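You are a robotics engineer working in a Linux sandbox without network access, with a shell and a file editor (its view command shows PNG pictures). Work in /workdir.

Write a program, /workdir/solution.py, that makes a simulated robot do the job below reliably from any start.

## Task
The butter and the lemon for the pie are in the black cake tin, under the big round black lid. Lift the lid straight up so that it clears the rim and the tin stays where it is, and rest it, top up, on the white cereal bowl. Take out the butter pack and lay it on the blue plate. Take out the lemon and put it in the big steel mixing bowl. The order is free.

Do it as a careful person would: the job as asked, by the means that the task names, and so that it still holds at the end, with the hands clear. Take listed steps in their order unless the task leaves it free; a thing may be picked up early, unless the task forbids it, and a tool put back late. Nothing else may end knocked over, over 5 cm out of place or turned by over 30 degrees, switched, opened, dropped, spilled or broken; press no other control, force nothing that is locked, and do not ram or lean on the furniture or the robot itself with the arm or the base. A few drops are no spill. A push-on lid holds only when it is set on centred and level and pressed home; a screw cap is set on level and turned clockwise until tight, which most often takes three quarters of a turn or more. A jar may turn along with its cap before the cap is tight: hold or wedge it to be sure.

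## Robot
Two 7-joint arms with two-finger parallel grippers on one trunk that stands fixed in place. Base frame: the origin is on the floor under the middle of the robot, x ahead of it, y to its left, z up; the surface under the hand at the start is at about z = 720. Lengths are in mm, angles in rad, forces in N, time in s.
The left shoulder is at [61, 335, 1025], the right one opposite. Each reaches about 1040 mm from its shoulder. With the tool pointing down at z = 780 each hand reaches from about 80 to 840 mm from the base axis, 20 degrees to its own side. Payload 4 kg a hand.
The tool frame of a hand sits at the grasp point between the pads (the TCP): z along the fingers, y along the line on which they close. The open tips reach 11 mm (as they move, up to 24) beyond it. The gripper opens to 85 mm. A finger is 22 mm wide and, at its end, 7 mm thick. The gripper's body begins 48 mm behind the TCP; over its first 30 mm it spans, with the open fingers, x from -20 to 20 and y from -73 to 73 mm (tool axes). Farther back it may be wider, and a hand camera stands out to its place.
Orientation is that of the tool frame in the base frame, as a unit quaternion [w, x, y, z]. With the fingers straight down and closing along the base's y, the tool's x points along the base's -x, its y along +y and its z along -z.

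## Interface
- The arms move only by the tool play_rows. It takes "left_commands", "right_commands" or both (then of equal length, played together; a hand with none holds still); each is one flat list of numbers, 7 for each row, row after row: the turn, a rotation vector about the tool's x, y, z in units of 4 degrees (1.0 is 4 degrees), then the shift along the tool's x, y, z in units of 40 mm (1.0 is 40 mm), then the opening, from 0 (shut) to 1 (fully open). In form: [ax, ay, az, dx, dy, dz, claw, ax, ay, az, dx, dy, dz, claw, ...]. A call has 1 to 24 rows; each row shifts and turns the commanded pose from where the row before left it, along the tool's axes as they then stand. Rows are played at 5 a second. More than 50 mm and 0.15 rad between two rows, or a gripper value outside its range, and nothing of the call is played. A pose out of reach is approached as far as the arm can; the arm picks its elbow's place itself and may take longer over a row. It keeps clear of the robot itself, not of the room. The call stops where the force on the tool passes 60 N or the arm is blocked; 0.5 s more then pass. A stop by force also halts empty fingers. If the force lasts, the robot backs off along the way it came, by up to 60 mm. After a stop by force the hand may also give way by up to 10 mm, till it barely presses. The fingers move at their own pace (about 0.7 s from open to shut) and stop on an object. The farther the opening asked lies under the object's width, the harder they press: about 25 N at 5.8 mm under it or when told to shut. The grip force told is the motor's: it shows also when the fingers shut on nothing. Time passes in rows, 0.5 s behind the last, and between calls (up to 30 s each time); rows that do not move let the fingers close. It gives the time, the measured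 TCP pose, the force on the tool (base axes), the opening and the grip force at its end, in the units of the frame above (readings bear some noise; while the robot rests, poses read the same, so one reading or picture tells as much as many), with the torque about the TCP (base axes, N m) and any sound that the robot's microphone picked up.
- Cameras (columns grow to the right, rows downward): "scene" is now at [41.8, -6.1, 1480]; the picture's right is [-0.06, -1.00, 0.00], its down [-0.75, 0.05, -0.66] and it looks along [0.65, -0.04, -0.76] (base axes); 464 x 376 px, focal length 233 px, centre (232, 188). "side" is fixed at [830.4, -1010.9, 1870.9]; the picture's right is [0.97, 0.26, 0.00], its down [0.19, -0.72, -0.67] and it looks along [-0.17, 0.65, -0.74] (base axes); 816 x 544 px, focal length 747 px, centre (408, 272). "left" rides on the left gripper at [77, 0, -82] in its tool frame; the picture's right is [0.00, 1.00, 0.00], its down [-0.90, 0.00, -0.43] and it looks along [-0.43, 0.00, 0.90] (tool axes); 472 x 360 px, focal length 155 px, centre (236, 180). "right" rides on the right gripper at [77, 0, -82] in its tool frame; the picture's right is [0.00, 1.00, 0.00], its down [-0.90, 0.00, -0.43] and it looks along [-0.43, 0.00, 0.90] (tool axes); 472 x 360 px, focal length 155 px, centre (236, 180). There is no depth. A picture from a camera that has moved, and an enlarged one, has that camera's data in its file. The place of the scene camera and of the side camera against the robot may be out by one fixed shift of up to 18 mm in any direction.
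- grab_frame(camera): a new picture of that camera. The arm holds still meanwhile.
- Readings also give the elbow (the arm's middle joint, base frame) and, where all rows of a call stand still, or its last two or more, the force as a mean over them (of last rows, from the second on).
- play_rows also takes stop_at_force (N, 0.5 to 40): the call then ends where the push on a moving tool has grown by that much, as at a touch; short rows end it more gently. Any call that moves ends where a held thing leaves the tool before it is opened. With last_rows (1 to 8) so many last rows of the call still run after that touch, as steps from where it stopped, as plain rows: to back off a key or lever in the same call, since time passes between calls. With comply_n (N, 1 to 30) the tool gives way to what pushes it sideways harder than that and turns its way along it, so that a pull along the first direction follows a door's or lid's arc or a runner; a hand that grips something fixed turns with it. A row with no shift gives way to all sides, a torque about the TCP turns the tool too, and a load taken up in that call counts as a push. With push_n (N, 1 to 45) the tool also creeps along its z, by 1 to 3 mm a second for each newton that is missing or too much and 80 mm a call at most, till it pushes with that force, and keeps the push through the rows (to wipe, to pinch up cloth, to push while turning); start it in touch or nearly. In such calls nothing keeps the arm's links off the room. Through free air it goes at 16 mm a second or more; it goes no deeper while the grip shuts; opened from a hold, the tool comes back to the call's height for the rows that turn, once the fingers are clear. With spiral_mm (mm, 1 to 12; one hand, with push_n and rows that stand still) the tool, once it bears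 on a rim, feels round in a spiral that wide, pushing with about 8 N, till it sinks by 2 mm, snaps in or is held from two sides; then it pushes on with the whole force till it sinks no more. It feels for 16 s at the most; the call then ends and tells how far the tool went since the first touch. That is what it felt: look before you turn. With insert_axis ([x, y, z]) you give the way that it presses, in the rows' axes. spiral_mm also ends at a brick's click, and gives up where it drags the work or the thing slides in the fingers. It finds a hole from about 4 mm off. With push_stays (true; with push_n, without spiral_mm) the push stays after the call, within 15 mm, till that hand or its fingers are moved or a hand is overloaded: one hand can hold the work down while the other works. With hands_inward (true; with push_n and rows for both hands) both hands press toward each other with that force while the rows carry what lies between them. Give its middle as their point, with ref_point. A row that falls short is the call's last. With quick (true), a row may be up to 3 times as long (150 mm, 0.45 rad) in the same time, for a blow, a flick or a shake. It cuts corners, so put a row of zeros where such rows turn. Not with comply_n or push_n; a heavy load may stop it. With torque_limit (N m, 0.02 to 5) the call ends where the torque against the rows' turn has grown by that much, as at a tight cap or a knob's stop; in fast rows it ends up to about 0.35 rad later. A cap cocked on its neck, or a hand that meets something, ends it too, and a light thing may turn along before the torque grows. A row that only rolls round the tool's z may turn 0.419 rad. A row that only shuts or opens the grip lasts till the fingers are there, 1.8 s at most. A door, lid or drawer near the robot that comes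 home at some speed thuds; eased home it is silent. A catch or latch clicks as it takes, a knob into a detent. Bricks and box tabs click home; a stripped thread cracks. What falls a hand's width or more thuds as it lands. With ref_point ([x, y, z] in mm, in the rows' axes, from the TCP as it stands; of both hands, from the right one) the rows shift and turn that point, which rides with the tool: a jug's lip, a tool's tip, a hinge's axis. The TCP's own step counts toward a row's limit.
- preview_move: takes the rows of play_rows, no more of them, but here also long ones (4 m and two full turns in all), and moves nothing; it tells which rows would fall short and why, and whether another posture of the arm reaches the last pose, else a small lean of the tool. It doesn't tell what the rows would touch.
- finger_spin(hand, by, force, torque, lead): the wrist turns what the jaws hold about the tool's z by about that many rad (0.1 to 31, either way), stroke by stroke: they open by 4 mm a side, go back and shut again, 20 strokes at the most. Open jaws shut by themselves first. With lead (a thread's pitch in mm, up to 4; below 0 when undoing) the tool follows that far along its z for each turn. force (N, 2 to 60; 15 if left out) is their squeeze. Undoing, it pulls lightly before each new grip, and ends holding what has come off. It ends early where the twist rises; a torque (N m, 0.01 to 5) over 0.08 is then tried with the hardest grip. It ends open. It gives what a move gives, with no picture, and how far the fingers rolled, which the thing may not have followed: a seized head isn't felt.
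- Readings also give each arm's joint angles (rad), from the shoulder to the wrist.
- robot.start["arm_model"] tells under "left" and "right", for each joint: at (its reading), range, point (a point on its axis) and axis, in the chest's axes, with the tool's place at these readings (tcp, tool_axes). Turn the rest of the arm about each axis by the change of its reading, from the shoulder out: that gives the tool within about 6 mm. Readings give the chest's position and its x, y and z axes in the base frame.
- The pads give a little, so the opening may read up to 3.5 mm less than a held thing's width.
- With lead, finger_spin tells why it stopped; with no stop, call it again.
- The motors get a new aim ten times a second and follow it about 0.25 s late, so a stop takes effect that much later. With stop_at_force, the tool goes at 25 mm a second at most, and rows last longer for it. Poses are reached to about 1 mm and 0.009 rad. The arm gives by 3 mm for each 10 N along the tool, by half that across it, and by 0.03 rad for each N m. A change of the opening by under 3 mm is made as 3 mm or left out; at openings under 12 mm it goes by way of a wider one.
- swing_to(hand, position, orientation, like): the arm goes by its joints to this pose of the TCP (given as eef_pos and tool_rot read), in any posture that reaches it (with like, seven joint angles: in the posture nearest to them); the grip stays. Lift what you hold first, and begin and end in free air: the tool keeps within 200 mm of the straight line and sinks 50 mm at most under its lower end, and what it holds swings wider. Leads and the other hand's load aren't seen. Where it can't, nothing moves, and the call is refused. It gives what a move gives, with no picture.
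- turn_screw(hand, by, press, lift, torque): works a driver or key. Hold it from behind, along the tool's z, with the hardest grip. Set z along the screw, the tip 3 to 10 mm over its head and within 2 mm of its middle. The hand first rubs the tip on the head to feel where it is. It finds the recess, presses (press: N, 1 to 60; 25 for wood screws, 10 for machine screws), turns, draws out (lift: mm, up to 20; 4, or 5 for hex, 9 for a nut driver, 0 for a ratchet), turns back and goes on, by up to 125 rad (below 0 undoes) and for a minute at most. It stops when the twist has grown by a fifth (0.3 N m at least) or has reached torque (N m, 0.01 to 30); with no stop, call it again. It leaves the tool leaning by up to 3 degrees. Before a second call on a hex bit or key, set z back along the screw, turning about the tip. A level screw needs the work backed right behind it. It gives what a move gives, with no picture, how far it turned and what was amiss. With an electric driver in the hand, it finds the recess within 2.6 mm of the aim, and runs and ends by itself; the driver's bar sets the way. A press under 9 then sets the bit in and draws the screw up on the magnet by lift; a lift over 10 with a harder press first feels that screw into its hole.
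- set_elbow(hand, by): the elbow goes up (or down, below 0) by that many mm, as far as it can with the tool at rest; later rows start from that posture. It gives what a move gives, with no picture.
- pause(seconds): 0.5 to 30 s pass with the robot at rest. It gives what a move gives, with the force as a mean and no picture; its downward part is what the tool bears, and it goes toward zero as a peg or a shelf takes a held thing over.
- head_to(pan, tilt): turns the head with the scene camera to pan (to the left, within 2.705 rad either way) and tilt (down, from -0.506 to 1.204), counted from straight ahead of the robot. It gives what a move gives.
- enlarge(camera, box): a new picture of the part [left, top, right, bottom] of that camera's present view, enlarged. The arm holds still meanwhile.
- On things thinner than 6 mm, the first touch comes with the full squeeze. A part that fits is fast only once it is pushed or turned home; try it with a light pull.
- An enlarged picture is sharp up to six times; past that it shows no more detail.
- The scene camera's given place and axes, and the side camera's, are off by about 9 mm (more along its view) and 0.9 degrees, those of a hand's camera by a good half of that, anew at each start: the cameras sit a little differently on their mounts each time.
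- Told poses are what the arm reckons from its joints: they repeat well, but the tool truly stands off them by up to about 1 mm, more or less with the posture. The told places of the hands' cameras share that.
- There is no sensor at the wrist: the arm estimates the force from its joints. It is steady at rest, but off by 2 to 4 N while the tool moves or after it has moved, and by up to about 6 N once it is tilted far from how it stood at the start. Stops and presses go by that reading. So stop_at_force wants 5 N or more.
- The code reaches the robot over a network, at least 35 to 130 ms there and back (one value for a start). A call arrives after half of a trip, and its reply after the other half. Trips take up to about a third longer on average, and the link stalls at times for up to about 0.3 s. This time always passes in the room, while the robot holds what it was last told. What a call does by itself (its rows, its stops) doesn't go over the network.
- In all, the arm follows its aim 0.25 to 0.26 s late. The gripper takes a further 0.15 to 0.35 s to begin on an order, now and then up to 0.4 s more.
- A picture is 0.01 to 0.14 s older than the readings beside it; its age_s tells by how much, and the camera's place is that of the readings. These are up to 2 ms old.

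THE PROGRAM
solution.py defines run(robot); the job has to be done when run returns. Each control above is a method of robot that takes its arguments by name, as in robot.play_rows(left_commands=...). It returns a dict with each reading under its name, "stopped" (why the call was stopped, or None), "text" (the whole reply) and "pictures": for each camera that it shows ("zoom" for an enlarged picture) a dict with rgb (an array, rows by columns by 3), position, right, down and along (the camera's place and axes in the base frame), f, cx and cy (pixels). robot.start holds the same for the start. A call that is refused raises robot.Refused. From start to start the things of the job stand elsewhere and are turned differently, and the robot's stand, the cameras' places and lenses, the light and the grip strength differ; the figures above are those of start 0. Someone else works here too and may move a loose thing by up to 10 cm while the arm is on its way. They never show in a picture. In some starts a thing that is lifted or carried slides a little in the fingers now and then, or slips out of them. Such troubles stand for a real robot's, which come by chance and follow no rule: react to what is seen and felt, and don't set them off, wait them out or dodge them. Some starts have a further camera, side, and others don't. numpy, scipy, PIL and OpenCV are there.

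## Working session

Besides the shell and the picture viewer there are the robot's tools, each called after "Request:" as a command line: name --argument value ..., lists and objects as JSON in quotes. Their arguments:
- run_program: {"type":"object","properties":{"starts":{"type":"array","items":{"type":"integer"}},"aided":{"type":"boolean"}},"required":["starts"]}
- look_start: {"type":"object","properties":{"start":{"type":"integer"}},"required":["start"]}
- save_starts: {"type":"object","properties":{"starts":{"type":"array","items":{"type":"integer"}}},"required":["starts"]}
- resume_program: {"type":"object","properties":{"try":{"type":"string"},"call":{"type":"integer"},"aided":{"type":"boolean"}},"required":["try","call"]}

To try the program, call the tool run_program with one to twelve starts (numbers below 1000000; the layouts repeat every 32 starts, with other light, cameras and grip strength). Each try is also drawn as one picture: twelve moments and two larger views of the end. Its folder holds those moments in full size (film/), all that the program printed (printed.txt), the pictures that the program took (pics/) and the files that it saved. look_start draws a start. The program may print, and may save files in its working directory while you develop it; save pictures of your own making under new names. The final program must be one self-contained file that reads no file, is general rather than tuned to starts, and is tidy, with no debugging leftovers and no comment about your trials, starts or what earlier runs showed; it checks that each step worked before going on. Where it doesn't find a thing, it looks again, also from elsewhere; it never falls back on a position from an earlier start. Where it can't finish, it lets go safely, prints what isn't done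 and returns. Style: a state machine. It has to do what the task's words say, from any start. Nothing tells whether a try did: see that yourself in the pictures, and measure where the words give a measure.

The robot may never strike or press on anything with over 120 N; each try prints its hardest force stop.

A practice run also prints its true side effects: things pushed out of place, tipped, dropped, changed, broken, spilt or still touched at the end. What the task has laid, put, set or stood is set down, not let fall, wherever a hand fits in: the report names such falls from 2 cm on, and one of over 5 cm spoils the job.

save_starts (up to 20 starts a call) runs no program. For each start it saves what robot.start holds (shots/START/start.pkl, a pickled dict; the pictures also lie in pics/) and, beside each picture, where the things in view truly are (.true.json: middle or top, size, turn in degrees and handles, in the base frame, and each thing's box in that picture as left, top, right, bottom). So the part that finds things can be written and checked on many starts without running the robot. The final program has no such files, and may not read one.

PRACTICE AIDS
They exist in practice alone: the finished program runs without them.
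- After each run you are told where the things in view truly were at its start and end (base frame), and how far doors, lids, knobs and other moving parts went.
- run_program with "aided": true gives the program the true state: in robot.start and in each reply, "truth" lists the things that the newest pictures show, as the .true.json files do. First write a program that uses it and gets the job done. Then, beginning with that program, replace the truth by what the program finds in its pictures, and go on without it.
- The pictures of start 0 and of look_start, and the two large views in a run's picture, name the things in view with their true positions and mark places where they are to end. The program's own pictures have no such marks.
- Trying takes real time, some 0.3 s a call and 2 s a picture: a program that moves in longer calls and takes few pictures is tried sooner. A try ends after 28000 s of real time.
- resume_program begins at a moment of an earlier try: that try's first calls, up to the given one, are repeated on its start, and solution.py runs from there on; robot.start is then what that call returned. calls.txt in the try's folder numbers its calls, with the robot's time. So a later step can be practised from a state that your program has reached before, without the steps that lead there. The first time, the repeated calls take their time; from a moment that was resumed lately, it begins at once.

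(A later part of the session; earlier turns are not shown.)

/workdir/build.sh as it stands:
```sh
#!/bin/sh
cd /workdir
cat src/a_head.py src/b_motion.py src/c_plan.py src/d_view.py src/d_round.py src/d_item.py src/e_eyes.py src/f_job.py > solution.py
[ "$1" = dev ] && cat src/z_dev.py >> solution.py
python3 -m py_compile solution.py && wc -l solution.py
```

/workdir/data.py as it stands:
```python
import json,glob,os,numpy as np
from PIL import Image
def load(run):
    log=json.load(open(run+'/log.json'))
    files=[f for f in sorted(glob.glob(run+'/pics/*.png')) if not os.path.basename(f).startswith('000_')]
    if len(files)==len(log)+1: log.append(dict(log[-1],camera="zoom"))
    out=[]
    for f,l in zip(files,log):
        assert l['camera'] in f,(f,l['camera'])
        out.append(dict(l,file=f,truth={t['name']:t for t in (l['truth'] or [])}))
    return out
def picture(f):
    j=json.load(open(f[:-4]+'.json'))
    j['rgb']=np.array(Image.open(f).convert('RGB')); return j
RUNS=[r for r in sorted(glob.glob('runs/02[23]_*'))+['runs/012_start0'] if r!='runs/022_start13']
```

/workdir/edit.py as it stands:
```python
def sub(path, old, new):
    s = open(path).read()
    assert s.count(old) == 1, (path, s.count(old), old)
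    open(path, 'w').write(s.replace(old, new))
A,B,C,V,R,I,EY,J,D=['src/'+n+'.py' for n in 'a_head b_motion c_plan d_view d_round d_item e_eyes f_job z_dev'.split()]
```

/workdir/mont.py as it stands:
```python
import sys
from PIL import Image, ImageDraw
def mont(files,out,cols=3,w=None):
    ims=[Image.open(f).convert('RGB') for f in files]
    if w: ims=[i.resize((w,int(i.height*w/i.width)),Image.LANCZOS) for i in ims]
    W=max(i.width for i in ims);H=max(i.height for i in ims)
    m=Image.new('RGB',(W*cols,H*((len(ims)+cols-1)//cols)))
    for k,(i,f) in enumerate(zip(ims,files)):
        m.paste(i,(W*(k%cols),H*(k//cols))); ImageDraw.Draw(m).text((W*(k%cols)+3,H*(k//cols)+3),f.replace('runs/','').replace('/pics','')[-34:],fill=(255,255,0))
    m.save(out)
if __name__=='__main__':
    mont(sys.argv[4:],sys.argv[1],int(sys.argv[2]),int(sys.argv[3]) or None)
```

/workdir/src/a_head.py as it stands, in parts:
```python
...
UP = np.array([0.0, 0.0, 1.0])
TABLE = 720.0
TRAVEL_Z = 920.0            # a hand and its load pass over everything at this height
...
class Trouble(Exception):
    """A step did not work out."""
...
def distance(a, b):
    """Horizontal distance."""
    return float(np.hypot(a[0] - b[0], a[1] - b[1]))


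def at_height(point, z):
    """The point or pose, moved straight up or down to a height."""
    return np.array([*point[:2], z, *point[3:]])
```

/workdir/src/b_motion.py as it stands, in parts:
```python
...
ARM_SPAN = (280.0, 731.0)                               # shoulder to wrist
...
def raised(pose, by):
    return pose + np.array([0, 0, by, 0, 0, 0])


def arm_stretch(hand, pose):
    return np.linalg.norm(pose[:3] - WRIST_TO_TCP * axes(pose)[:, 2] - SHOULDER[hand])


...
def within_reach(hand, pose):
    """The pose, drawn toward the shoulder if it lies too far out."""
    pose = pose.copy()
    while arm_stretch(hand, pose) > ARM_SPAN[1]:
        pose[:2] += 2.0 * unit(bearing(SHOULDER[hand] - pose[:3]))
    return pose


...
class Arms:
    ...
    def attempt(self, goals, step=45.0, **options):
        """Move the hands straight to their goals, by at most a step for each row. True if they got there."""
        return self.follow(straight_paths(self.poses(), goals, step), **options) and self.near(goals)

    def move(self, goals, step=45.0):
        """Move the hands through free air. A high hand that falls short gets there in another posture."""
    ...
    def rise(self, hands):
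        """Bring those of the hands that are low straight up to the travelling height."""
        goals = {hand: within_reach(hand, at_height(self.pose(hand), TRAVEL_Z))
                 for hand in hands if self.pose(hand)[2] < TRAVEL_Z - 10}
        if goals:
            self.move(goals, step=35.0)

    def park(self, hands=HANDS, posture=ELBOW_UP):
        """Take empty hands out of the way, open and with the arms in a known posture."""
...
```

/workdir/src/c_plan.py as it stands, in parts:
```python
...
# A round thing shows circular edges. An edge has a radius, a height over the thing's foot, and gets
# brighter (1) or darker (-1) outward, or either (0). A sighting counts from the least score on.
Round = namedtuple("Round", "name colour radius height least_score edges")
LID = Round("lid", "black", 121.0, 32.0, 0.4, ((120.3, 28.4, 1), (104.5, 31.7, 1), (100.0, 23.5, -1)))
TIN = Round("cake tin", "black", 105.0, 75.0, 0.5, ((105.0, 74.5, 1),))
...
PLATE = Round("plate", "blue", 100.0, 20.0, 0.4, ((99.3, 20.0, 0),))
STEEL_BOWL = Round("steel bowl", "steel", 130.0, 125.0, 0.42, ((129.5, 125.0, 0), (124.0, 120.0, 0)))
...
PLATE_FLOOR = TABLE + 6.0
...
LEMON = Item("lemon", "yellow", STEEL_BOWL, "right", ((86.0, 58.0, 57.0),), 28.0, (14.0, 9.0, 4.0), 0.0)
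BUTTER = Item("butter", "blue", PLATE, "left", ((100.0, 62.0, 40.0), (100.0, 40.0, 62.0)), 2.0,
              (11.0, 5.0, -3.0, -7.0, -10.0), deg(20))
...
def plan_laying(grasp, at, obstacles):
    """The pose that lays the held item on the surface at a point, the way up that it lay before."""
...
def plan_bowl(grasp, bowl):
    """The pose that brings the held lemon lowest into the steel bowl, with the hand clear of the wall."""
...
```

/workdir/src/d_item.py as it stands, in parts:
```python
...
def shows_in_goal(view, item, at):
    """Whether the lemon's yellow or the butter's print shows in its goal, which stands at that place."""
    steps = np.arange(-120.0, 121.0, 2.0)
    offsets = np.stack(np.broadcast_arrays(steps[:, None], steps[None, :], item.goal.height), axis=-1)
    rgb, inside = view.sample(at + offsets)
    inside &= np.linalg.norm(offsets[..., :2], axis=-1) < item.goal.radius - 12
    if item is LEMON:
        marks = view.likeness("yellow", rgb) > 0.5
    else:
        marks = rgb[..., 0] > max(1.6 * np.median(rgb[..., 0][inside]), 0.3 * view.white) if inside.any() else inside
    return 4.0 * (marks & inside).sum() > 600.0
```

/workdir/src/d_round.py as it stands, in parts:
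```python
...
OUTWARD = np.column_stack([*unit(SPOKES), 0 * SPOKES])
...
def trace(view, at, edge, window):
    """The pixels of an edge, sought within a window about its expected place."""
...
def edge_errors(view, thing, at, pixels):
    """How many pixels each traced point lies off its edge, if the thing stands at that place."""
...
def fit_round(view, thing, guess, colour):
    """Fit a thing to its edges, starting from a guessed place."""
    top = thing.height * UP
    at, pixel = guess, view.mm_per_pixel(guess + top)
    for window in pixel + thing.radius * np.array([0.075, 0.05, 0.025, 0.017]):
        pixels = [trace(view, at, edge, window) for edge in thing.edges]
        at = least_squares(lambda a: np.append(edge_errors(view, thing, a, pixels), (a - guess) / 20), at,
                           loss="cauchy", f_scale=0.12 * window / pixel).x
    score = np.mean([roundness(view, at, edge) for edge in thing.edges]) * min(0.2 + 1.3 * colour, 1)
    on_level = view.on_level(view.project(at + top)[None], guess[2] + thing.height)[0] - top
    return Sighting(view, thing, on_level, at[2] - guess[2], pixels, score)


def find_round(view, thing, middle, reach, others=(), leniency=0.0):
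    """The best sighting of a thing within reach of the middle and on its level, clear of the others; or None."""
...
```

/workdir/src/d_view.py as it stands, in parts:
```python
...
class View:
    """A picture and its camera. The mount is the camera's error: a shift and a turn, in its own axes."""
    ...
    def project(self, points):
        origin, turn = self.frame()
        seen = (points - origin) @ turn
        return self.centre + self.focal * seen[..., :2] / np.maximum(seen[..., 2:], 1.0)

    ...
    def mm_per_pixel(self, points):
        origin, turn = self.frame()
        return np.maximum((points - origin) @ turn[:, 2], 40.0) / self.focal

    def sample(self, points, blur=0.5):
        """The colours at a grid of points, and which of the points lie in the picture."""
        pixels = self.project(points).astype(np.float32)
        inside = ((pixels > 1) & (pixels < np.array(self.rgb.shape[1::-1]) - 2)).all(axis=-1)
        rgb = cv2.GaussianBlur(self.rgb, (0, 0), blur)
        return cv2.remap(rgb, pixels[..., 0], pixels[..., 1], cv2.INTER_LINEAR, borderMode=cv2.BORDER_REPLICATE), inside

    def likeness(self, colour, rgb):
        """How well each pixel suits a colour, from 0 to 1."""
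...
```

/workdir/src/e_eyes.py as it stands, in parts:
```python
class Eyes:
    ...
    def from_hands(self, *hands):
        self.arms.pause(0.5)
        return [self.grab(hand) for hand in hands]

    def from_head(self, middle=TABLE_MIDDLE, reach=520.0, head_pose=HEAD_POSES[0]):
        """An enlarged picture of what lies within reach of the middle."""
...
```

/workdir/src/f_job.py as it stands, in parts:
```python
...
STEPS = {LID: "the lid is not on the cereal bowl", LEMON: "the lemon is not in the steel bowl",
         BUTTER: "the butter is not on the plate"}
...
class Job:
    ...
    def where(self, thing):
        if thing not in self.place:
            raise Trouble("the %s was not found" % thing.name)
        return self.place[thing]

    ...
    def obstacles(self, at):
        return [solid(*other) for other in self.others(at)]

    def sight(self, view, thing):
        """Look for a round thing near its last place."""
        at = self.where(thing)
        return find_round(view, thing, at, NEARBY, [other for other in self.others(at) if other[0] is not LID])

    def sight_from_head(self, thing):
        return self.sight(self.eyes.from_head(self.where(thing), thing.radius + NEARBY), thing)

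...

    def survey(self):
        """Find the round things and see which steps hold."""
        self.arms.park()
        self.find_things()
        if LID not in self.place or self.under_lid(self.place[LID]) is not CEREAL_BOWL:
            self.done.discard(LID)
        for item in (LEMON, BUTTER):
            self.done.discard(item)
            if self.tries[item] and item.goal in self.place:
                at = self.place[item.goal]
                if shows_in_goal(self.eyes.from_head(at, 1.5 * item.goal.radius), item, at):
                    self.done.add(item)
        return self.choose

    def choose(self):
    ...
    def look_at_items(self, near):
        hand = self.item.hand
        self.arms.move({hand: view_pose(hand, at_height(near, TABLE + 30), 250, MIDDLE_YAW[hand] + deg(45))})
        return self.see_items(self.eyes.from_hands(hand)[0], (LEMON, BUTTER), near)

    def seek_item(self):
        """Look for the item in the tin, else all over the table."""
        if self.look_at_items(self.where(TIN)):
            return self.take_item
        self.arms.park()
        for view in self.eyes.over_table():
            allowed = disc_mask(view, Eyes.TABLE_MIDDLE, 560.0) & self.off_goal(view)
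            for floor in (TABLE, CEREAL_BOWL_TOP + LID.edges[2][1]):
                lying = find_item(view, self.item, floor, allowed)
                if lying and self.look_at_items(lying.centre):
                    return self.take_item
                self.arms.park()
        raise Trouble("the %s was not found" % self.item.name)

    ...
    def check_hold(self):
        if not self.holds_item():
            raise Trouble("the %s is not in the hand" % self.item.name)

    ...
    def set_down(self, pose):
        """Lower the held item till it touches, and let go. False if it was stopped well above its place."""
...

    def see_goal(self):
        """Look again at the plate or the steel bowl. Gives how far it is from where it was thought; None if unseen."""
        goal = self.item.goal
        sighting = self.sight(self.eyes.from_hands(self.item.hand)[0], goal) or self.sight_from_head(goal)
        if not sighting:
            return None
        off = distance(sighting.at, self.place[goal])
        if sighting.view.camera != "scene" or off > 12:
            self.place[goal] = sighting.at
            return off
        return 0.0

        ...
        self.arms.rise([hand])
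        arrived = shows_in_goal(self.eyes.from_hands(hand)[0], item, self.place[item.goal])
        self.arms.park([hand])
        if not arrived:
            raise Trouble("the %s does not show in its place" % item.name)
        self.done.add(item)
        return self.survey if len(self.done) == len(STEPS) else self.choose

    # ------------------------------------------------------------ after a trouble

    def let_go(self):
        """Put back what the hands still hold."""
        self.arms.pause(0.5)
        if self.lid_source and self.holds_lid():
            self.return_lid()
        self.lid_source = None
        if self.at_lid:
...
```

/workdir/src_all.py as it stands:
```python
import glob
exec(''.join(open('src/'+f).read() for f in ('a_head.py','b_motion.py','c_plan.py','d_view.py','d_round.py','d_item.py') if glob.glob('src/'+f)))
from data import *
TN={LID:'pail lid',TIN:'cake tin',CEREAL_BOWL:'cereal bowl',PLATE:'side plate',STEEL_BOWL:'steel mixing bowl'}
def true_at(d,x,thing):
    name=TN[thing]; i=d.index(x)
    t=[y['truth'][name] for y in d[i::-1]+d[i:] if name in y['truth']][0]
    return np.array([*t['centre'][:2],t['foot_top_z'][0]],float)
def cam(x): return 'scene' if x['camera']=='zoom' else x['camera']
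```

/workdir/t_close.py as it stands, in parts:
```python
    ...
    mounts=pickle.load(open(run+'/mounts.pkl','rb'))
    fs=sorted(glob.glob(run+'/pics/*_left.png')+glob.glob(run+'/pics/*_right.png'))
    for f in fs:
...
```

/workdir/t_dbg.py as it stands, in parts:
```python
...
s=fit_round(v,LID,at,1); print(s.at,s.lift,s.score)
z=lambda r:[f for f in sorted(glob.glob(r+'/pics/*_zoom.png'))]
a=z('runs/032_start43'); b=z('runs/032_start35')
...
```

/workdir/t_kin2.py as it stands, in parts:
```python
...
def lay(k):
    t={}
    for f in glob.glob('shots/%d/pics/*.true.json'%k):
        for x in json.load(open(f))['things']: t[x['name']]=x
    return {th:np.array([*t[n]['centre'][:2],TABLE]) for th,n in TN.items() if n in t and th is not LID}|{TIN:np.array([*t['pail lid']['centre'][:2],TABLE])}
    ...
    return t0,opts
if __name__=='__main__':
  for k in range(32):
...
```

View /workdir/v/m.png

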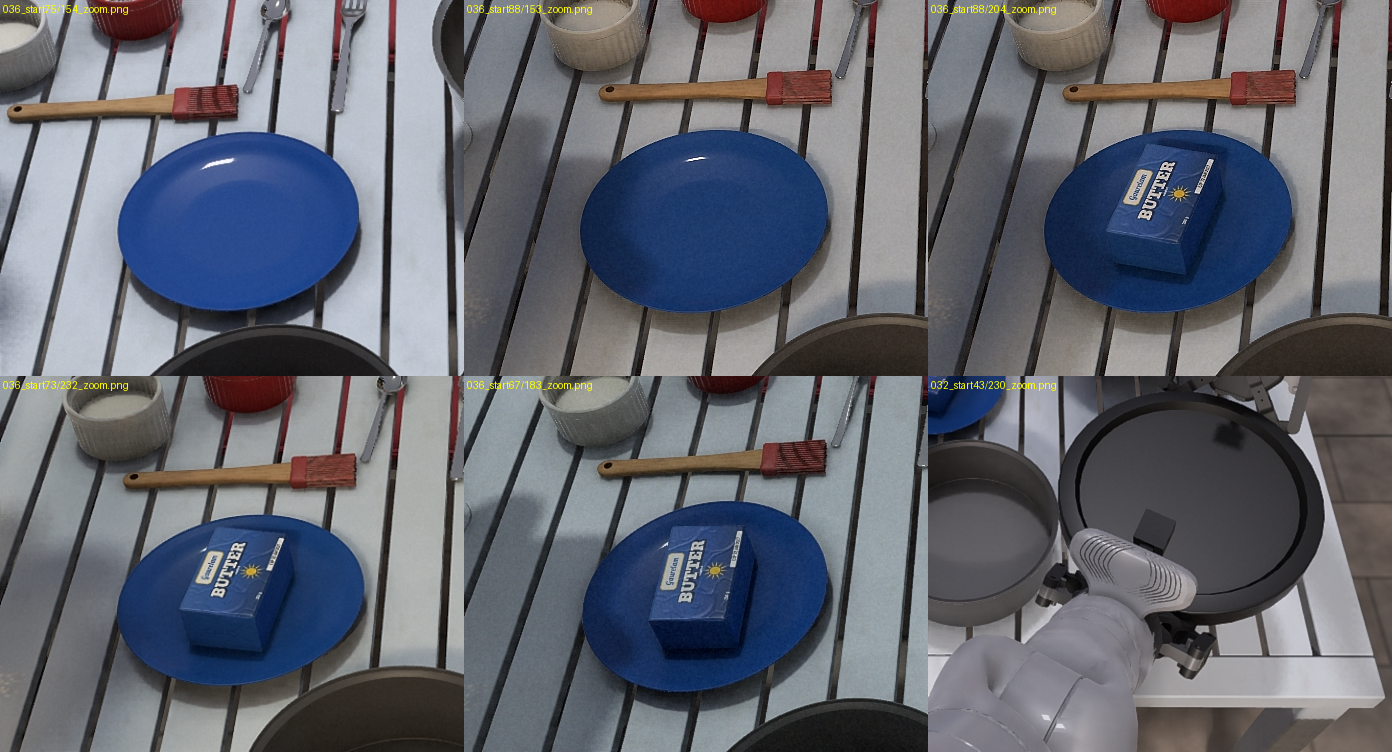

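```bash
cd /workdir && sed -n '/^take_lid/,/^leave_item/p' runs/036_start73/dev.txt | cut -c1-200 | grep -v -E "find (left|right) lid|^see_lid" | head -60; cat > t_tin.py <<'E'
exec(open('src_all.py').read())
import pickle,sys
def draw(f,run,at,out):
    mounts=pickle.load(open(run+'/mounts.pkl','rb')); cam=f[:-4].split('_')[-1]
    v=View(cam,picture(f),mounts[cam]); s=find_round(v,TIN,at,130)
    im=cv2.resize(np.clip(255*(v.rgb/255)**0.6,0,255).astype(np.uint8),None,fx=2,fy=2,interpolation=cv2.INTER_CUBIC)
    for p in s.pixels[0]: cv2.circle(im,tuple(int(round(x)) for x in (p+.5)*2-.5),1,(255,0,0),-1)
    for p in v.project(at+74.5*UP+105*OUTWARD[::3]): cv2.circle(im,tuple(int(round(x)) for x in (p+.5)*2-.5),1,(0,255,0),-1)
    Image.fromarray(im[:480,180:780]).save(out); print(s.at,s.lift,s.score)
r='runs/036_start88'
draw(r+'/pics/137_left.png',r,np.array([450,50.,720]),'v/a.png');draw(r+'/pics/140_left.png',r,np.array([450,50.,720]),'v/b.png')
E
python3 t_tin.py; python3 mont.py v/m.png 2 0 v/a.png v/b.png
```

```text
take_lid t=62
swing t=62
   joints [[-1.2, 0.8, -2.1, 1.8, 0.7, 1.8, 1.4], [-0.8, 0.0, -0.5, 1.8, 0.0, 1.3, 2.6]]
swing t=68
   joints [[-1.2, 0.8, -2.1, 1.8, 0.7, 1.8, 1.4], [-1.3, 0.9, -2.1, 1.8, 0.8, 1.8, 1.5]]
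   -> see_lid [[548.5, 100.6, 794.0], [549.2, 100.6, 795.1]]
   follow True {'stop_at_force': 12} [('left', [548.1, 244.2, 824.0], [-0.7, -0.4, -0.0], [0.7, -1.9, -0.6], 85.1, 0.0), ('right', [548.7, -43.4, 823.6], [-0.1, 0.0, -0.4], [1.0, 1.7, -0.7], 85.1, 0.1
   -> see_lid [[548.9, 100.7, 794.1], [548.7, 100.0, 795.3]]
   follow True {'stop_at_force': 12} [('left', [548.3, 213.1, 787.2], [-0.5, -0.2, 0.0], [0.8, -1.7, -0.1], 85.1, 0.0), ('right', [548.5, -12.5, 787.8], [-0.3, 0.2, 0.6], [1.0, 0.1, 0.6], 85.1, 0.0)] 
holds_lid t=96
   -> holds_lid True
lay_lid t=96
   find scene cereal bowl ([573.1, -142.4, 720.0], -8.4, 0.83)
carry_over t=96
feasible t=96
   -> feasible True
   joints [[-0.2, 1.2, -1.3, 1.5, 0.9, 0.7, 0.4], [-0.8, 1.4, -1.5, 1.4, 0.7, 1.2, 1.2]]
   -> carry_over (array([ 574.09064814, -154.66134445,  788.        ]), np.float64(0.10471975511965978))
holds_lid t=100
   -> holds_lid True
   find scene cereal bowl None
   follow True {'stop_at_force': 15} [('left', [563.8, -55.2, 783.9], [-0.2, 3.0, -0.6], [0.3, 4.4, -0.5], 85.5, 0.3), ('right', [585.0, -254.6, 785.1], [0.8, -3.5, 0.6], [1.5, -6.6, 1.1], 85.1, 0.8)]
   follow True {'stop_at_force': 12} [('left', [563.7, -54.9, 772.3], [-0.3, 3.3, 1.8], [0.8, 4.4, 3.1], 85.5, 0.4), ('right', [584.9, -254.6, 772.9], [0.7, -3.5, 2.4], [0.4, -5.8, 2.8], 85.5, 0.2)] N
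   -> see_lid [[573.2, -154.4, 787.2], [573.2, -155.5, 788.4]]
   joints [[-0.4, 1.1, -1.4, 1.6, 0.8, 0.8, 0.5], [-0.8, 1.3, -1.6, 1.2, 0.6, 1.4, 1.3]]
leave_lid t=114
   -> see_lid [[572.9, -154.4, 786.5], [573.2, -154.7, 788.2]]
feasible t=116
   -> feasible True
feasible t=116
   -> feasible True
swing t=121
   joints [[-0.4, -0.0, -0.2, 1.8, 0.0, 1.3, 2.5], [-1.3, 0.8, -2.0, 1.8, 0.7, 1.7, 1.5]]
swing t=127
   joints [[-0.4, -0.0, -0.2, 1.8, 0.0, 1.3, 2.5], [-0.4, 0.0, -0.1, 1.8, -0.0, 1.3, 2.6]]
seek_item t=133
   find right cake tin ([548.5, 100.8, 720.0], -1.1, 0.9)
   item right lemon ([544.1, 47.2, 752.5], 92, (86.0, 58.0, 57.0))
   item right butter ([547.6, 141.6, 744.0], 1, (100.0, 62.0, 40.0))
take_item t=138
   find right cake tin ([543.4, 105.4, 720.0], -6.9, 0.86)
   item right lemon ([545.3, 47.6, 752.5], 96, (86.0, 58.0, 57.0))
   follow True {'stop_at_force': 12} [('right', [545.0, 49.0, 757.1], [-0.1, -0.5, -0.8], [-0.3, 0.0, 0.7], 72.2, 0.0)] None
   follow True {} [('right', [545.3, 50.3, 758.0], [0.3, 1.3, 0.9], [-1.2, 1.1, 3.2], 52.2, 25.2)] None
put_item t=151
   find right steel bowl ([956.7, -124.0, 720.0], -3.8, 0.43)
   find right steel bowl ([960.2, -129.0, 720.0], -0.9, 0.58)
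   find right steel bowl ([960.1, -129.2, 720.0], -0.7, 0.55)
   follow True {} [('right', [981.2, -124.9, 919.9], [-0.3, -0.5, -0.1], [-0.6, 1.7, 0.0], 52.2, 24.7)] None
   find right steel bowl ([960.4, -129.1, 720.0], -1.2, 0.6)
   follow True {'stop_at_force': 8} [('right', [987.5, -122.8, 819.0], [0.2, 0.3, -0.1], [-1.1, 1.2, -0.7], 52.2, 24.9)] None
   find right steel bowl ([968.6, -131.2, 720.0], -6.6, 0.52)
   follow False {} [('right', [981.2, -124.1, 910.3], [-0.4, -0.1, -9.7], [-1.3, 1.4, -1.2], 52.2, 24.9)] None
swing t=178
   joints [[-0.4, -0.0, -0.2, 1.8, 0.0, 1.3, 2.5], [0.3, 1.4, 1.2, 0.3, -1.3, 0.9, 0.2]]
   find right steel bowl ([960.1, -128.6, 720.0], -1.7, 0.63)
   follow True {} [('right', [981.8, -123.7, 920.1], [0.4, 0.2, 0.1], [-2.6, 1.7, 0.2], 52.2, 24.9)] None
   find right steel bowl ([959.7, -128.6, 720.0], -1.3, 0.61)
   follow True {'stop_at_force': 8} [('right', [986.4, -123.3, 818.9], [-0.9, -0.8, -0.2], [-1.9, 0.9, -2.0], 52.2, 24.8)] None
   find right steel bowl ([966.3, -123.0, 720.0], -6.9, 0.52)
[449.76759133  55.75859706 720.        ] -7.640718820966299 0.8410199880599976
[451.9928307   56.30393772 720.        ] -9.461815465951759 0.7083113193511963
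```

View /workdir/v/m.png

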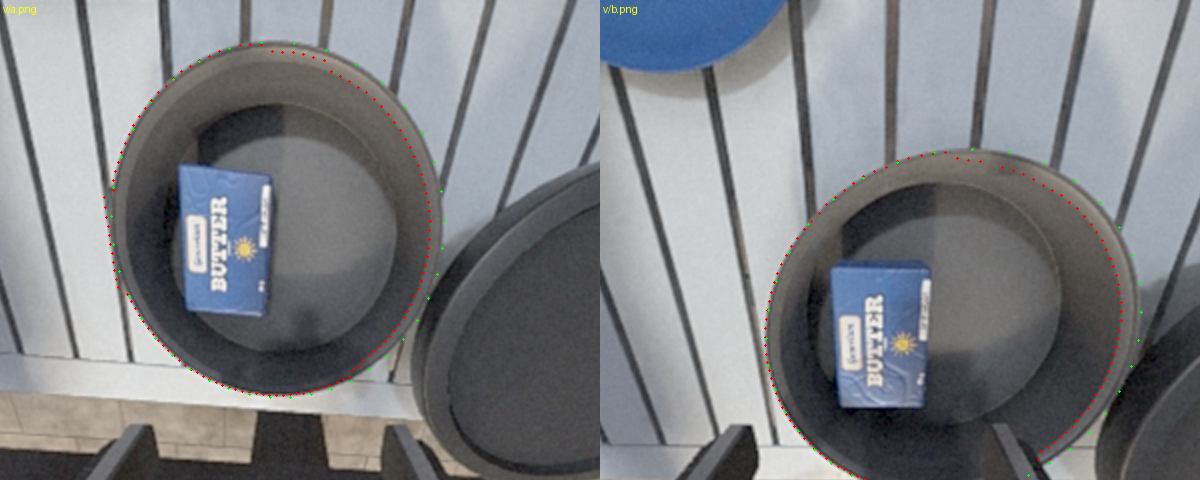

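```bash
cd /workdir && python3 - <<'E'
from edit import *
sub(R,'''    at, pixel = guess, view.mm_per_pixel(guess + top)
    for window in pixel + thing.radius * np.array([0.075, 0.05, 0.025, 0.017]):
        pixels = [trace(view, at, edge, window) for edge in thing.edges]
        at = least_squares(lambda a: np.append(edge_errors(view, thing, a, pixels), (a - guess) / 20), at,
                           loss="cauchy", f_scale=0.12 * window / pixel).x
''','''    at, shift, pixel = guess, np.zeros(3), view.mm_per_pixel(guess + top)
    # A calibrated hand camera shows what stands on the table in its true size.
    free = np.array([1, 1, thing is LID or view.camera == "scene" or not view.mount.any()])
    for window in pixel + thing.radius * np.array([0.075, 0.05, 0.025, 0.017]):
        pixels = [trace(view, at, edge, window) for edge in thing.edges]
        shift = least_squares(lambda s: np.append(edge_errors(view, thing, guess + free * s, pixels), s / 20), shift,
                              loss="cauchy", f_scale=0.12 * window / pixel).x
        at = guess + free * shift
''')
E
cat > t_fix.py <<'E'
exec(open('src_all.py').read())
import pickle,sys,re
LAY={}
def layout(k):
    t={}
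    for f in glob.glob('shots/%d/pics/*.true.json'%(k%32)):
        for x in json.load(open(f))['things']: t[x['name']]=x
    return {th:np.array([*t[n]['centre'][:2],TABLE]) for th,n in TN.items() if n in t and th is not LID}|{TIN:np.array([*t['pail lid']['centre'][:2],TABLE])}
if __name__=='__main__':
  res={}
  for run in sorted(glob.glob('runs/03[126]_*')):
    if run.endswith('56'): continue
    k=int(run.split('start')[1]); P=layout(k)
    mounts=pickle.load(open(run+'/mounts.pkl','rb'))
    fs=sorted(glob.glob(run+'/pics/*_left.png')+glob.glob(run+'/pics/*_right.png'))
    for f in fs:
        if int(os.path.basename(f)[:3])<95: continue
        cam=f[:-4].split('_')[-1]; v=View(cam,picture(f),mounts[cam])
        for th in (TIN,STEEL_BOWL if cam=='right' else PLATE):
            if distance(v.told_origin,P[th])>330: continue
            s=find_round(v,th,P[th]+[7,-9,0],130,[(o,a) for o,a in P.items() if o is not th])
            res.setdefault(th.name,[]).append((round(distance(s.at,P[th]),1),round(float(s.score),2),f[5:].replace('/pics','')) if s else None)
  for n,r in res.items():
    ok=sorted(x for x in r if x); print(n,len(r),'found',len(ok),'median',ok[len(ok)//2][0],'least score',min(x[1] for x in ok)); print('   ',ok[-7:])
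E
python3 t_fix.py
```

```text
cake tin 118 found 65 median 1.7 least score 0.51
    [(12.6, 0.6, '032_start43/218_left.png'), (12.7, 0.76, '032_start43/214_right.png'), (13.7, 0.68, '032_start43/219_right.png'), (13.9, 0.72, '032_start43/241_right.png'), (14.1, 0.76, '032_start43/213_left.png'), (28.4, 0.57, '032_start43/179_left.png'), (28.5, 0.51, '032_start43/196_left.png')]
steel bowl 41 found 31 median 1.4 least score 0.47
    [(1.9, 0.58, '036_start73/143_right.png'), (2.1, 0.59, '036_start73/146_right.png'), (2.2, 0.55, '036_start73/132_right.png'), (2.4, 0.53, '036_start73/136_right.png'), (2.5, 0.5, '036_start73/149_right.png'), (2.7, 0.47, '036_start73/139_right.png'), (2.7, 0.53, '032_start52/112_right.png')]
plate 72 found 41 median 1.5 least score 0.41
    [(5.8, 0.41, '031_start48/187_left.png'), (5.8, 0.88, '031_start48/198_left.png'), (6.9, 0.93, '031_start48/184_left.png'), (8.0, 0.66, '031_start48/176_left.png'), (92.2, 0.48, '032_start35/129_left.png'), (93.3, 0.46, '032_start35/158_left.png'), (93.8, 0.47, '032_start35/113_left.png')]
```

```bash
cd /workdir && cat > t_print.py <<'E'
from t_fix import *
def measures(view,at):
    steps = np.arange(-120.0, 121.0, 1.5)
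    offsets = np.stack(np.broadcast_arrays(steps[:, None], steps[None, :], 30.0), axis=-1)
    rgb, inside = view.sample(at + offsets)
    inside &= np.linalg.norm(offsets[..., :2], axis=-1) < 85
    if inside.mean()<0.3: return None
    red=rgb[...,0]; blue=rgb[...,2]
    marks = inside & (red > max(1.6 * np.median(red[inside]), 0.3 * view.white))
    fine = inside & (red - ndimage.grey_opening(red, 7) > 0.2*view.white)
    warm = inside & (red > 1.5*blue+10)
    joined = ndimage.binary_opening(ndimage.binary_closing(fine,np.ones((9,9))),np.ones((13,13)))
    return [int(2.25*m.sum()) for m in (marks,fine,warm,joined)]
for run in sorted(glob.glob('runs/03[0126]_*')+glob.glob('runs/029_*')):
    if not os.path.exists(run+'/mounts.pkl'): continue
    k=int(run.split('start')[1]); P=layout(k)
    mounts=pickle.load(open(run+'/mounts.pkl','rb'))
    for f in sorted(glob.glob(run+'/pics/*_left.png')+glob.glob(run+'/pics/*_zoom.png')):
        if int(os.path.basename(f)[:3])<40: continue
        cam=f[:-4].split('_')[-1].replace('zoom','scene'); v=View(cam,picture(f),mounts[cam])
        if v.mm_per_pixel(P[PLATE])>2.2 or (cam=='left' and distance(v.told_origin,P[PLATE])>130): continue
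        m=measures(v,P[PLATE])
        if m: print(f[5:].replace('/pics',''),round(float(v.mm_per_pixel(P[PLATE])),1),round(v.told_origin[2]),m)
E
python3 t_print.py
```

```text
031_start48/072_zoom.png 1.7 1471 [1233, 139, 0, 0]
031_start48/074_zoom.png 1.3 1471 [1192, 101, 0, 0]
031_start48/187_left.png 2.0 1022 [5969, 2904, 364, 4063]
031_start48/188_zoom.png 1.3 1471 [1163, 105, 0, 0]
031_start48/191_left.png 1.2 906 [6813, 3699, 202, 4288]
031_start48/198_left.png 2.0 1022 [4646, 1487, 60, 1329]
031_start48/204_zoom.png 0.8 1471 [3910, 1505, 72, 1138]
032_start35/046_zoom.png 1.8 1471 [1134, 114, 0, 0]
032_start35/048_zoom.png 1.3 1471 [1253, 92, 0, 0]
032_start35/250_left.png 2.0 1012 [3984, 1323, 0, 1566]
032_start35/256_left.png 2.0 1013 [3852, 1244, 67, 1089]
032_start35/262_zoom.png 0.8 1471 [4599, 1379, 56, 1053]
032_start35/304_zoom.png 0.8 1471 [4565, 1381, 56, 1053]
032_start35/346_zoom.png 0.8 1471 [4639, 1399, 56, 1053]
032_start43/046_zoom.png 1.8 1471 [477, 213, 0, 0]
032_start43/048_zoom.png 1.3 1471 [418, 184, 0, 0]
032_start43/160_left.png 2.0 1023 [4583, 2461, 15, 2686]
032_start43/164_left.png 1.2 905 [6880, 3521, 173, 3399]
032_start43/170_left.png 2.0 1020 [4738, 1586, 83, 1206]
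032_start43/176_zoom.png 0.8 1471 [4056, 1485, 60, 1185]
032_start43/192_zoom.png 0.8 1471 [4088, 1489, 60, 1185]
032_start43/209_zoom.png 0.8 1471 [4074, 1496, 60, 1185]
032_start52/045_zoom.png 1.8 1471 [1676, 146, 0, 0]
032_start52/047_zoom.png 1.3 1471 [1552, 112, 0, 0]
032_start52/158_left.png 2.0 1023 [4950, 2799, 265, 4223]
032_start52/162_left.png 1.3 906 [7058, 3285, 186, 3456]
032_start52/168_left.png 2.0 1022 [4693, 1505, 83, 1291]
032_start52/174_zoom.png 0.8 1471 [5226, 1361, 72, 1111]
032_start56/045_zoom.png 1.8 1471 [258, 155, 0, 0]
032_start56/047_zoom.png 1.3 1471 [213, 121, 0, 0]
036_start67/050_zoom.png 1.8 1471 [1199, 150, 0, 0]
036_start67/052_zoom.png 1.3 1471 [1248, 123, 0, 0]
036_start67/166_left.png 2.0 1010 [4610, 1208, 0, 1131]
036_start67/170_left.png 1.3 894 [5438, 2547, 216, 2351]
036_start67/176_left.png 2.0 1007 [4297, 1172, 99, 1068]
036_start67/183_zoom.png 0.8 1471 [4936, 1500, 58, 1109]
036_start73/050_zoom.png 1.8 1471 [1257, 200, 0, 0]
036_start73/053_zoom.png 1.3 1471 [1140, 168, 0, 0]
036_start73/197_zoom.png 0.8 1471 [1057, 144, 0, 0]
036_start73/215_left.png 2.0 1023 [5352, 1768, 427, 2436]
036_start73/219_left.png 1.2 906 [6540, 3186, 200, 2664]
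036_start73/225_left.png 2.0 1022 [4612, 1395, 72, 1044]
036_start73/232_zoom.png 0.8 1471 [4241, 1406, 65, 1104]
036_start75/049_zoom.png 1.8 1471 [1851, 238, 0, 0]
036_start75/051_zoom.png 1.3 1471 [1698, 191, 0, 0]
036_start75/052_zoom.png 1.4 1471 [1647, 204, 0, 0]
036_start75/154_zoom.png 0.8 1471 [1667, 153, 0, 0]
036_start88/050_zoom.png 1.7 1471 [265, 114, 0, 0]
036_start88/052_zoom.png 1.3 1471 [553, 87, 0, 0]
036_start88/153_zoom.png 0.8 1471 [416, 63, 0, 0]
036_start88/187_left.png 2.0 1023 [6340, 2466, 535, 3030]
036_start88/191_left.png 1.2 905 [7204, 3150, 177, 2738]
036_start88/197_left.png 2.0 1022 [4538, 1473, 72, 1140]
036_start88/204_zoom.png 0.8 1471 [3350, 1437, 72, 1152]
```

```bash
cd /workdir && python3 - <<'E'
from edit import *
s=open(I).read()
a=s.index('    steps = np.arange(-120.0, 121.0, 2.0)')
s=s[:a]+'''    steps = np.arange(-120.0, 121.0, 1.5)
    offsets = np.stack(np.broadcast_arrays(steps[:, None], steps[None, :], item.goal.height + 10), axis=-1)
    rgb, inside = view.sample(at + offsets)
    inside &= np.linalg.norm(offsets[..., :2], axis=-1) < item.goal.radius - 15
    if item is LEMON:
        marks = view.likeness("yellow", rgb) > 0.5
    else:
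        marks = ndimage.white_tophat(rgb[..., 0], 7) > 0.2 * view.white
    return 1.5 ** 2 * (marks & inside).sum() > 550.0

'''
s=s.replace('item.goal.height + 10), axis','height), axis').replace('''    steps = np.arange(-120.0, 121.0, 1.5)
''','''    steps, height = np.arange(-120.0, 121.0, 1.5), max(item.goal.height, 30.0)
''')
open(I,'w').write(s)

sub(B,'''    while arm_stretch(hand, pose) > ARM_SPAN[1]:''','''    while arm_stretch(hand, pose) > ARM_SPAN[1] - 8:''')
sub(J,'''        for item in (LEMON, BUTTER):
            self.done.discard(item)
            if self.tries[item] and item.goal in self.place:
                at = self.place[item.goal]
                if shows_in_goal(self.eyes.from_head(at, 1.5 * item.goal.radius), item, at):
                    self.done.add(item)
        return self.choose
''','''        self.done -= {item for item in (LEMON, BUTTER) if item in self.done and not self.lies_in_goal(item)}
        return self.choose
''')
sub(J,'''    def survey(self):
''','''    def lies_in_goal(self, item):
        at = self.where(item.goal)
        return shows_in_goal(self.eyes.from_head(at, 1.5 * item.goal.radius), item, at)

    def survey(self):
''')
sub(J,'''        """Look for the item in the tin, else all over the table."""
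        if self.look_at_items(self.where(TIN)):
            return self.take_item
        self.arms.park()
''','''        """Look for the item in the tin, else in its goal, else all over the table."""
        if self.look_at_items(self.where(TIN)):
            return self.take_item
        self.arms.park()
        if self.lies_in_goal(self.item):
            return self.finish_item
''')
s=open(J).read()
a=s.index('    def see_goal(self):'); b=s.index('    # ------------------------------------------------------------ after a trouble')
s=s[:a]+'''    def see_goal(self, tolerance):
        """Look again at the plate or the steel bowl. Gives how far it is off its noted place; None if it is unseen."""
        goal = self.item.goal
        sighting = self.sight(self.eyes.from_hands(self.item.hand)[0], goal) or self.sight_from_head(goal)
        if not sighting:
            return None
        off = distance(sighting.at, self.place[goal])
        if off > tolerance + 10 * (sighting.view.camera == "scene"):
            self.place[goal] = sighting.at
            return off
        return 0.0

    def move_over_goal(self):
        """Bring the held item high over its goal. Gives the pose that sets it down there."""
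        hand, at = self.item.hand, self.place[self.item.goal]
        if self.item is LEMON:
            pose = plan_bowl(self.grasp, at)
        else:
            pose = plan_laying(self.grasp, at_height(at, PLATE_FLOOR), self.obstacles(at))
        self.arms.move({hand: within_reach(hand, at_height(pose, TRAVEL_Z))})
        return pose

    def put_item(self):
        """Carry the item over its goal, looking at that on the way down, and set it down there."""
        hand = self.item.hand
        for _ in range(5):
            self.arms.rise([hand])
            self.check_hold()
            self.see_goal(12.0)
            pose = self.move_over_goal()
            from_above = self.see_goal(2.0)
            if from_above:
                pose = self.move_over_goal()
            self.arms.attempt({hand: raised(pose, 50)}, 25.0, stop_at_force=8)
            from_near = self.see_goal(12.0)
            self.check_hold()
            in_place = from_near == 0 or from_near is None and from_above is not None
            if in_place and self.set_down(pose):
                return self.leave_item
        raise Trouble("the %s cannot be set down in its place" % self.item.name)

    def leave_item(self):
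        item, hand = self.item, self.item.hand
        self.arms.rise([hand])
        arrived = shows_in_goal(self.eyes.from_hands(hand)[0], item, self.place[item.goal])
        self.arms.park([hand])
        if not arrived:
            raise Trouble("the %s does not show in its place" % item.name)
        return self.finish_item

    def finish_item(self):
        self.done.add(self.item)
        return self.survey if len(self.done) == len(STEPS) else self.choose

'''+s[b:]
open(J,'w').write(s)
E
./build.sh dev; grep -h "find .* cake tin" runs/036_*/dev.txt | awk '{print $NF}' | sort | head -5
```

```text
1297 solution.py
0.65)
0.65)
0.67)
0.7)
0.7)
```

Request:
run_program --starts '[107,95,79,90,66,74]'

```text
start 107: the program ran to its end; ended at 263 s after 168 calls; force stops 0; side effects: none; picture: runs/037_start107/film.png
truly, at the start (base frame, mm): pail lid middle [450.0, 100.0, 811.0], turned -90.0 degrees; cereal bowl middle [428.0, -129.0, 754.0], turned 142.0 degrees; side plate middle [710.0, 150.0, 730.0], turned -90.0 degrees; steel mixing bowl middle [806.0, -142.0, 782.0], turned -30.0 degrees; cake tin middle [450.0, 100.0, 757.0], turned -90.0 degrees
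truly, at the end (base frame, mm): pail lid middle [428.0, -131.0, 804.0], turned -27.0 degrees; cereal bowl middle [428.0, -129.0, 754.0], turned 142.0 degrees; butter pack middle [709.0, 150.0, 746.0], turned -20.0 degrees; side plate middle [710.0, 150.0, 730.0], turned -90.0 degrees; lemon middle [447.0, 46.0, 752.0]; steel mixing bowl middle [806.0, -142.0, 782.0], turned -30.0 degrees; cake tin middle [450.0, 100.0, 757.0], turned -90.0 degrees
take_item: the lemon is not where it was
take_item: the lemon is not where it was
take_item: the lemon is not where it was
take_item: the lemon is not where it was
take_item: the lemon is not where it was
Not done: the lemon is not in the steel bowl.

start 95: the program ran to its end; ended at 304 s after 184 calls; force stops 0; side effects: none; picture: runs/037_start95/film.png
truly, at the start (base frame, mm): pail lid middle [550.0, 150.0, 811.0], turned -90.0 degrees; cereal bowl middle [559.0, -99.0, 754.0], turned -65.0 degrees; side plate middle [810.0, 200.0, 730.0], turned -90.0 degrees; steel mixing bowl middle [955.0, -175.0, 782.0], turned -140.0 degrees; cake tin middle [550.0, 150.0, 757.0], turned -90.0 degrees
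truly, at the end (base frame, mm): pail lid middle [550.0, 150.0, 811.0], turned -90.0 degrees; cereal bowl middle [559.0, -99.0, 754.0], turned -65.0 degrees; side plate middle [810.0, 200.0, 730.0], turned -90.0 degrees; steel mixing bowl middle [955.0, -175.0, 782.0], turned -140.0 degrees
calibrate: the right hand does not see the cereal bowl
calibrate: the right hand does not see the cereal bowl
calibrate: the right hand does not see the cereal bowl
calibrate: the right hand does not see the cereal bowl
calibrate: the right hand does not see the cereal bowl
Not done: the lid is not on the cereal bowl; the lemon is not in the steel bowl; the butter is not on the plate.

start 79: the program ran to its end; ended at 397 s after 235 calls; force stops 0; side effects: butter broken; picture: runs/037_start79/film.png
truly, at the start (base frame, mm): pail lid middle [500.0, 100.0, 811.0], turned -90.0 degrees; cereal bowl middle [447.0, -161.0, 754.0], turned -117.0 degrees; side plate middle [754.0, 209.0, 730.0], turned 4.0 degrees; steel mixing bowl middle [765.0, -200.0, 782.0], turned -109.0 degrees; cake tin middle [500.0, 100.0, 757.0], turned -90.0 degrees
truly, at the end (base frame, mm): pail lid middle [448.0, -160.0, 804.0], turned -90.0 degrees; cereal bowl middle [447.0, -161.0, 754.0], turned -117.0 degrees; butter pack middle [758.0, 209.0, 746.0], turned -10.0 degrees; side plate middle [754.0, 209.0, 730.0], turned 4.0 degrees; lemon middle [783.0, -198.0, 752.0]; steel mixing bowl middle [765.0, -200.0, 782.0], turned -109.0 degrees
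calibrate: the right hand does not see the cereal bowl
calibrate: the right hand does not see the cereal bowl
Done.

start 90: the program ran to its end; ended at 253 s after 154 calls; force stops 0; side effects: none; picture: runs/037_start90/film.png
truly, at the start (base frame, mm): pail lid middle [500.0, 100.0, 811.0], turned -90.0 degrees; cereal bowl middle [449.0, -171.0, 754.0], turned 111.0 degrees; side plate middle [748.0, 290.0, 730.0], turned 14.0 degrees; steel mixing bowl middle [919.0, -236.0, 782.0], turned -100.0 degrees; cake tin middle [500.0, 100.0, 757.0], turned -90.0 degrees
truly, at the end (base frame, mm): pail lid middle [448.0, -171.0, 804.0], turned -63.0 degrees; cereal bowl middle [449.0, -171.0, 754.0], turned 111.0 degrees; butter pack middle [749.0, 290.0, 746.0], turned 1.0 degrees; side plate middle [748.0, 290.0, 730.0], turned 14.0 degrees; lemon middle [938.0, -235.0, 752.0]; steel mixing bowl middle [919.0, -236.0, 782.0], turned -100.0 degrees
Done.

start 66: the program ran to its end; ended at 254 s after 155 calls; force stops 0; side effects: none; picture: runs/037_start66/film.png
truly, at the start (base frame, mm): pail lid middle [350.0, 150.0, 811.0], turned -90.0 degrees; cereal bowl middle [302.0, -238.0, 754.0], turned -16.0 degrees; side plate middle [610.0, 200.0, 730.0], turned -90.0 degrees; steel mixing bowl middle [852.0, -138.0, 782.0], turned 175.0 degrees; cake tin middle [350.0, 150.0, 757.0], turned -90.0 degrees
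truly, at the end (base frame, mm): pail lid middle [303.0, -239.0, 804.0], turned -90.0 degrees; cereal bowl middle [302.0, -238.0, 754.0], turned -16.0 degrees; butter pack middle [612.0, 200.0, 746.0], turned -9.0 degrees; side plate middle [610.0, 200.0, 730.0], turned -90.0 degrees; lemon middle [869.0, -132.0, 752.0]; steel mixing bowl middle [852.0, -138.0, 782.0], turned 175.0 degrees; cake tin middle [350.0, 150.0, 757.0], turned -90.0 degrees
Done.

start 74: the program ran to its end; ended at 33 s after 54 calls; force stops 0; side effects: none; picture: runs/037_start74/film.png
truly, at the start (base frame, mm): pail lid middle [500.0, 100.0, 811.0], turned -90.0 degrees; cereal bowl middle [728.0, -134.0, 754.0], turned 171.0 degrees; side plate middle [709.0, 380.0, 730.0], turned 31.0 degrees; steel mixing bowl middle [991.0, -135.0, 782.0], turned 101.0 degrees; cake tin middle [500.0, 100.0, 757.0], turned -90.0 degrees
truly, at the end (base frame, mm): pail lid middle [500.0, 100.0, 811.0], turned -90.0 degrees; cereal bowl middle [728.0, -134.0, 754.0], turned 171.0 degrees; side plate middle [709.0, 380.0, 730.0], turned 31.0 degrees; steel mixing bowl middle [991.0, -135.0, 782.0], turned 101.0 degrees
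survey: no such method
survey: no such method
survey: no such method
survey: no such method
survey: no such method
survey: no such method
survey: no such method
survey: no such method
survey: no such method
survey: no such method
survey: no such method
survey: no such method
survey: no such method
survey: no such method
survey: no such method
survey: no such method
survey: no such method
survey: no such method
survey: no such method
survey: no such method
survey: no such method
survey: no such method
survey: no such method
survey: no such method
survey: no such method
survey: no such method
Not done: the lid is not on the cereal bowl; the lemon is not in the steel bowl; the butter is not on the plate.
```

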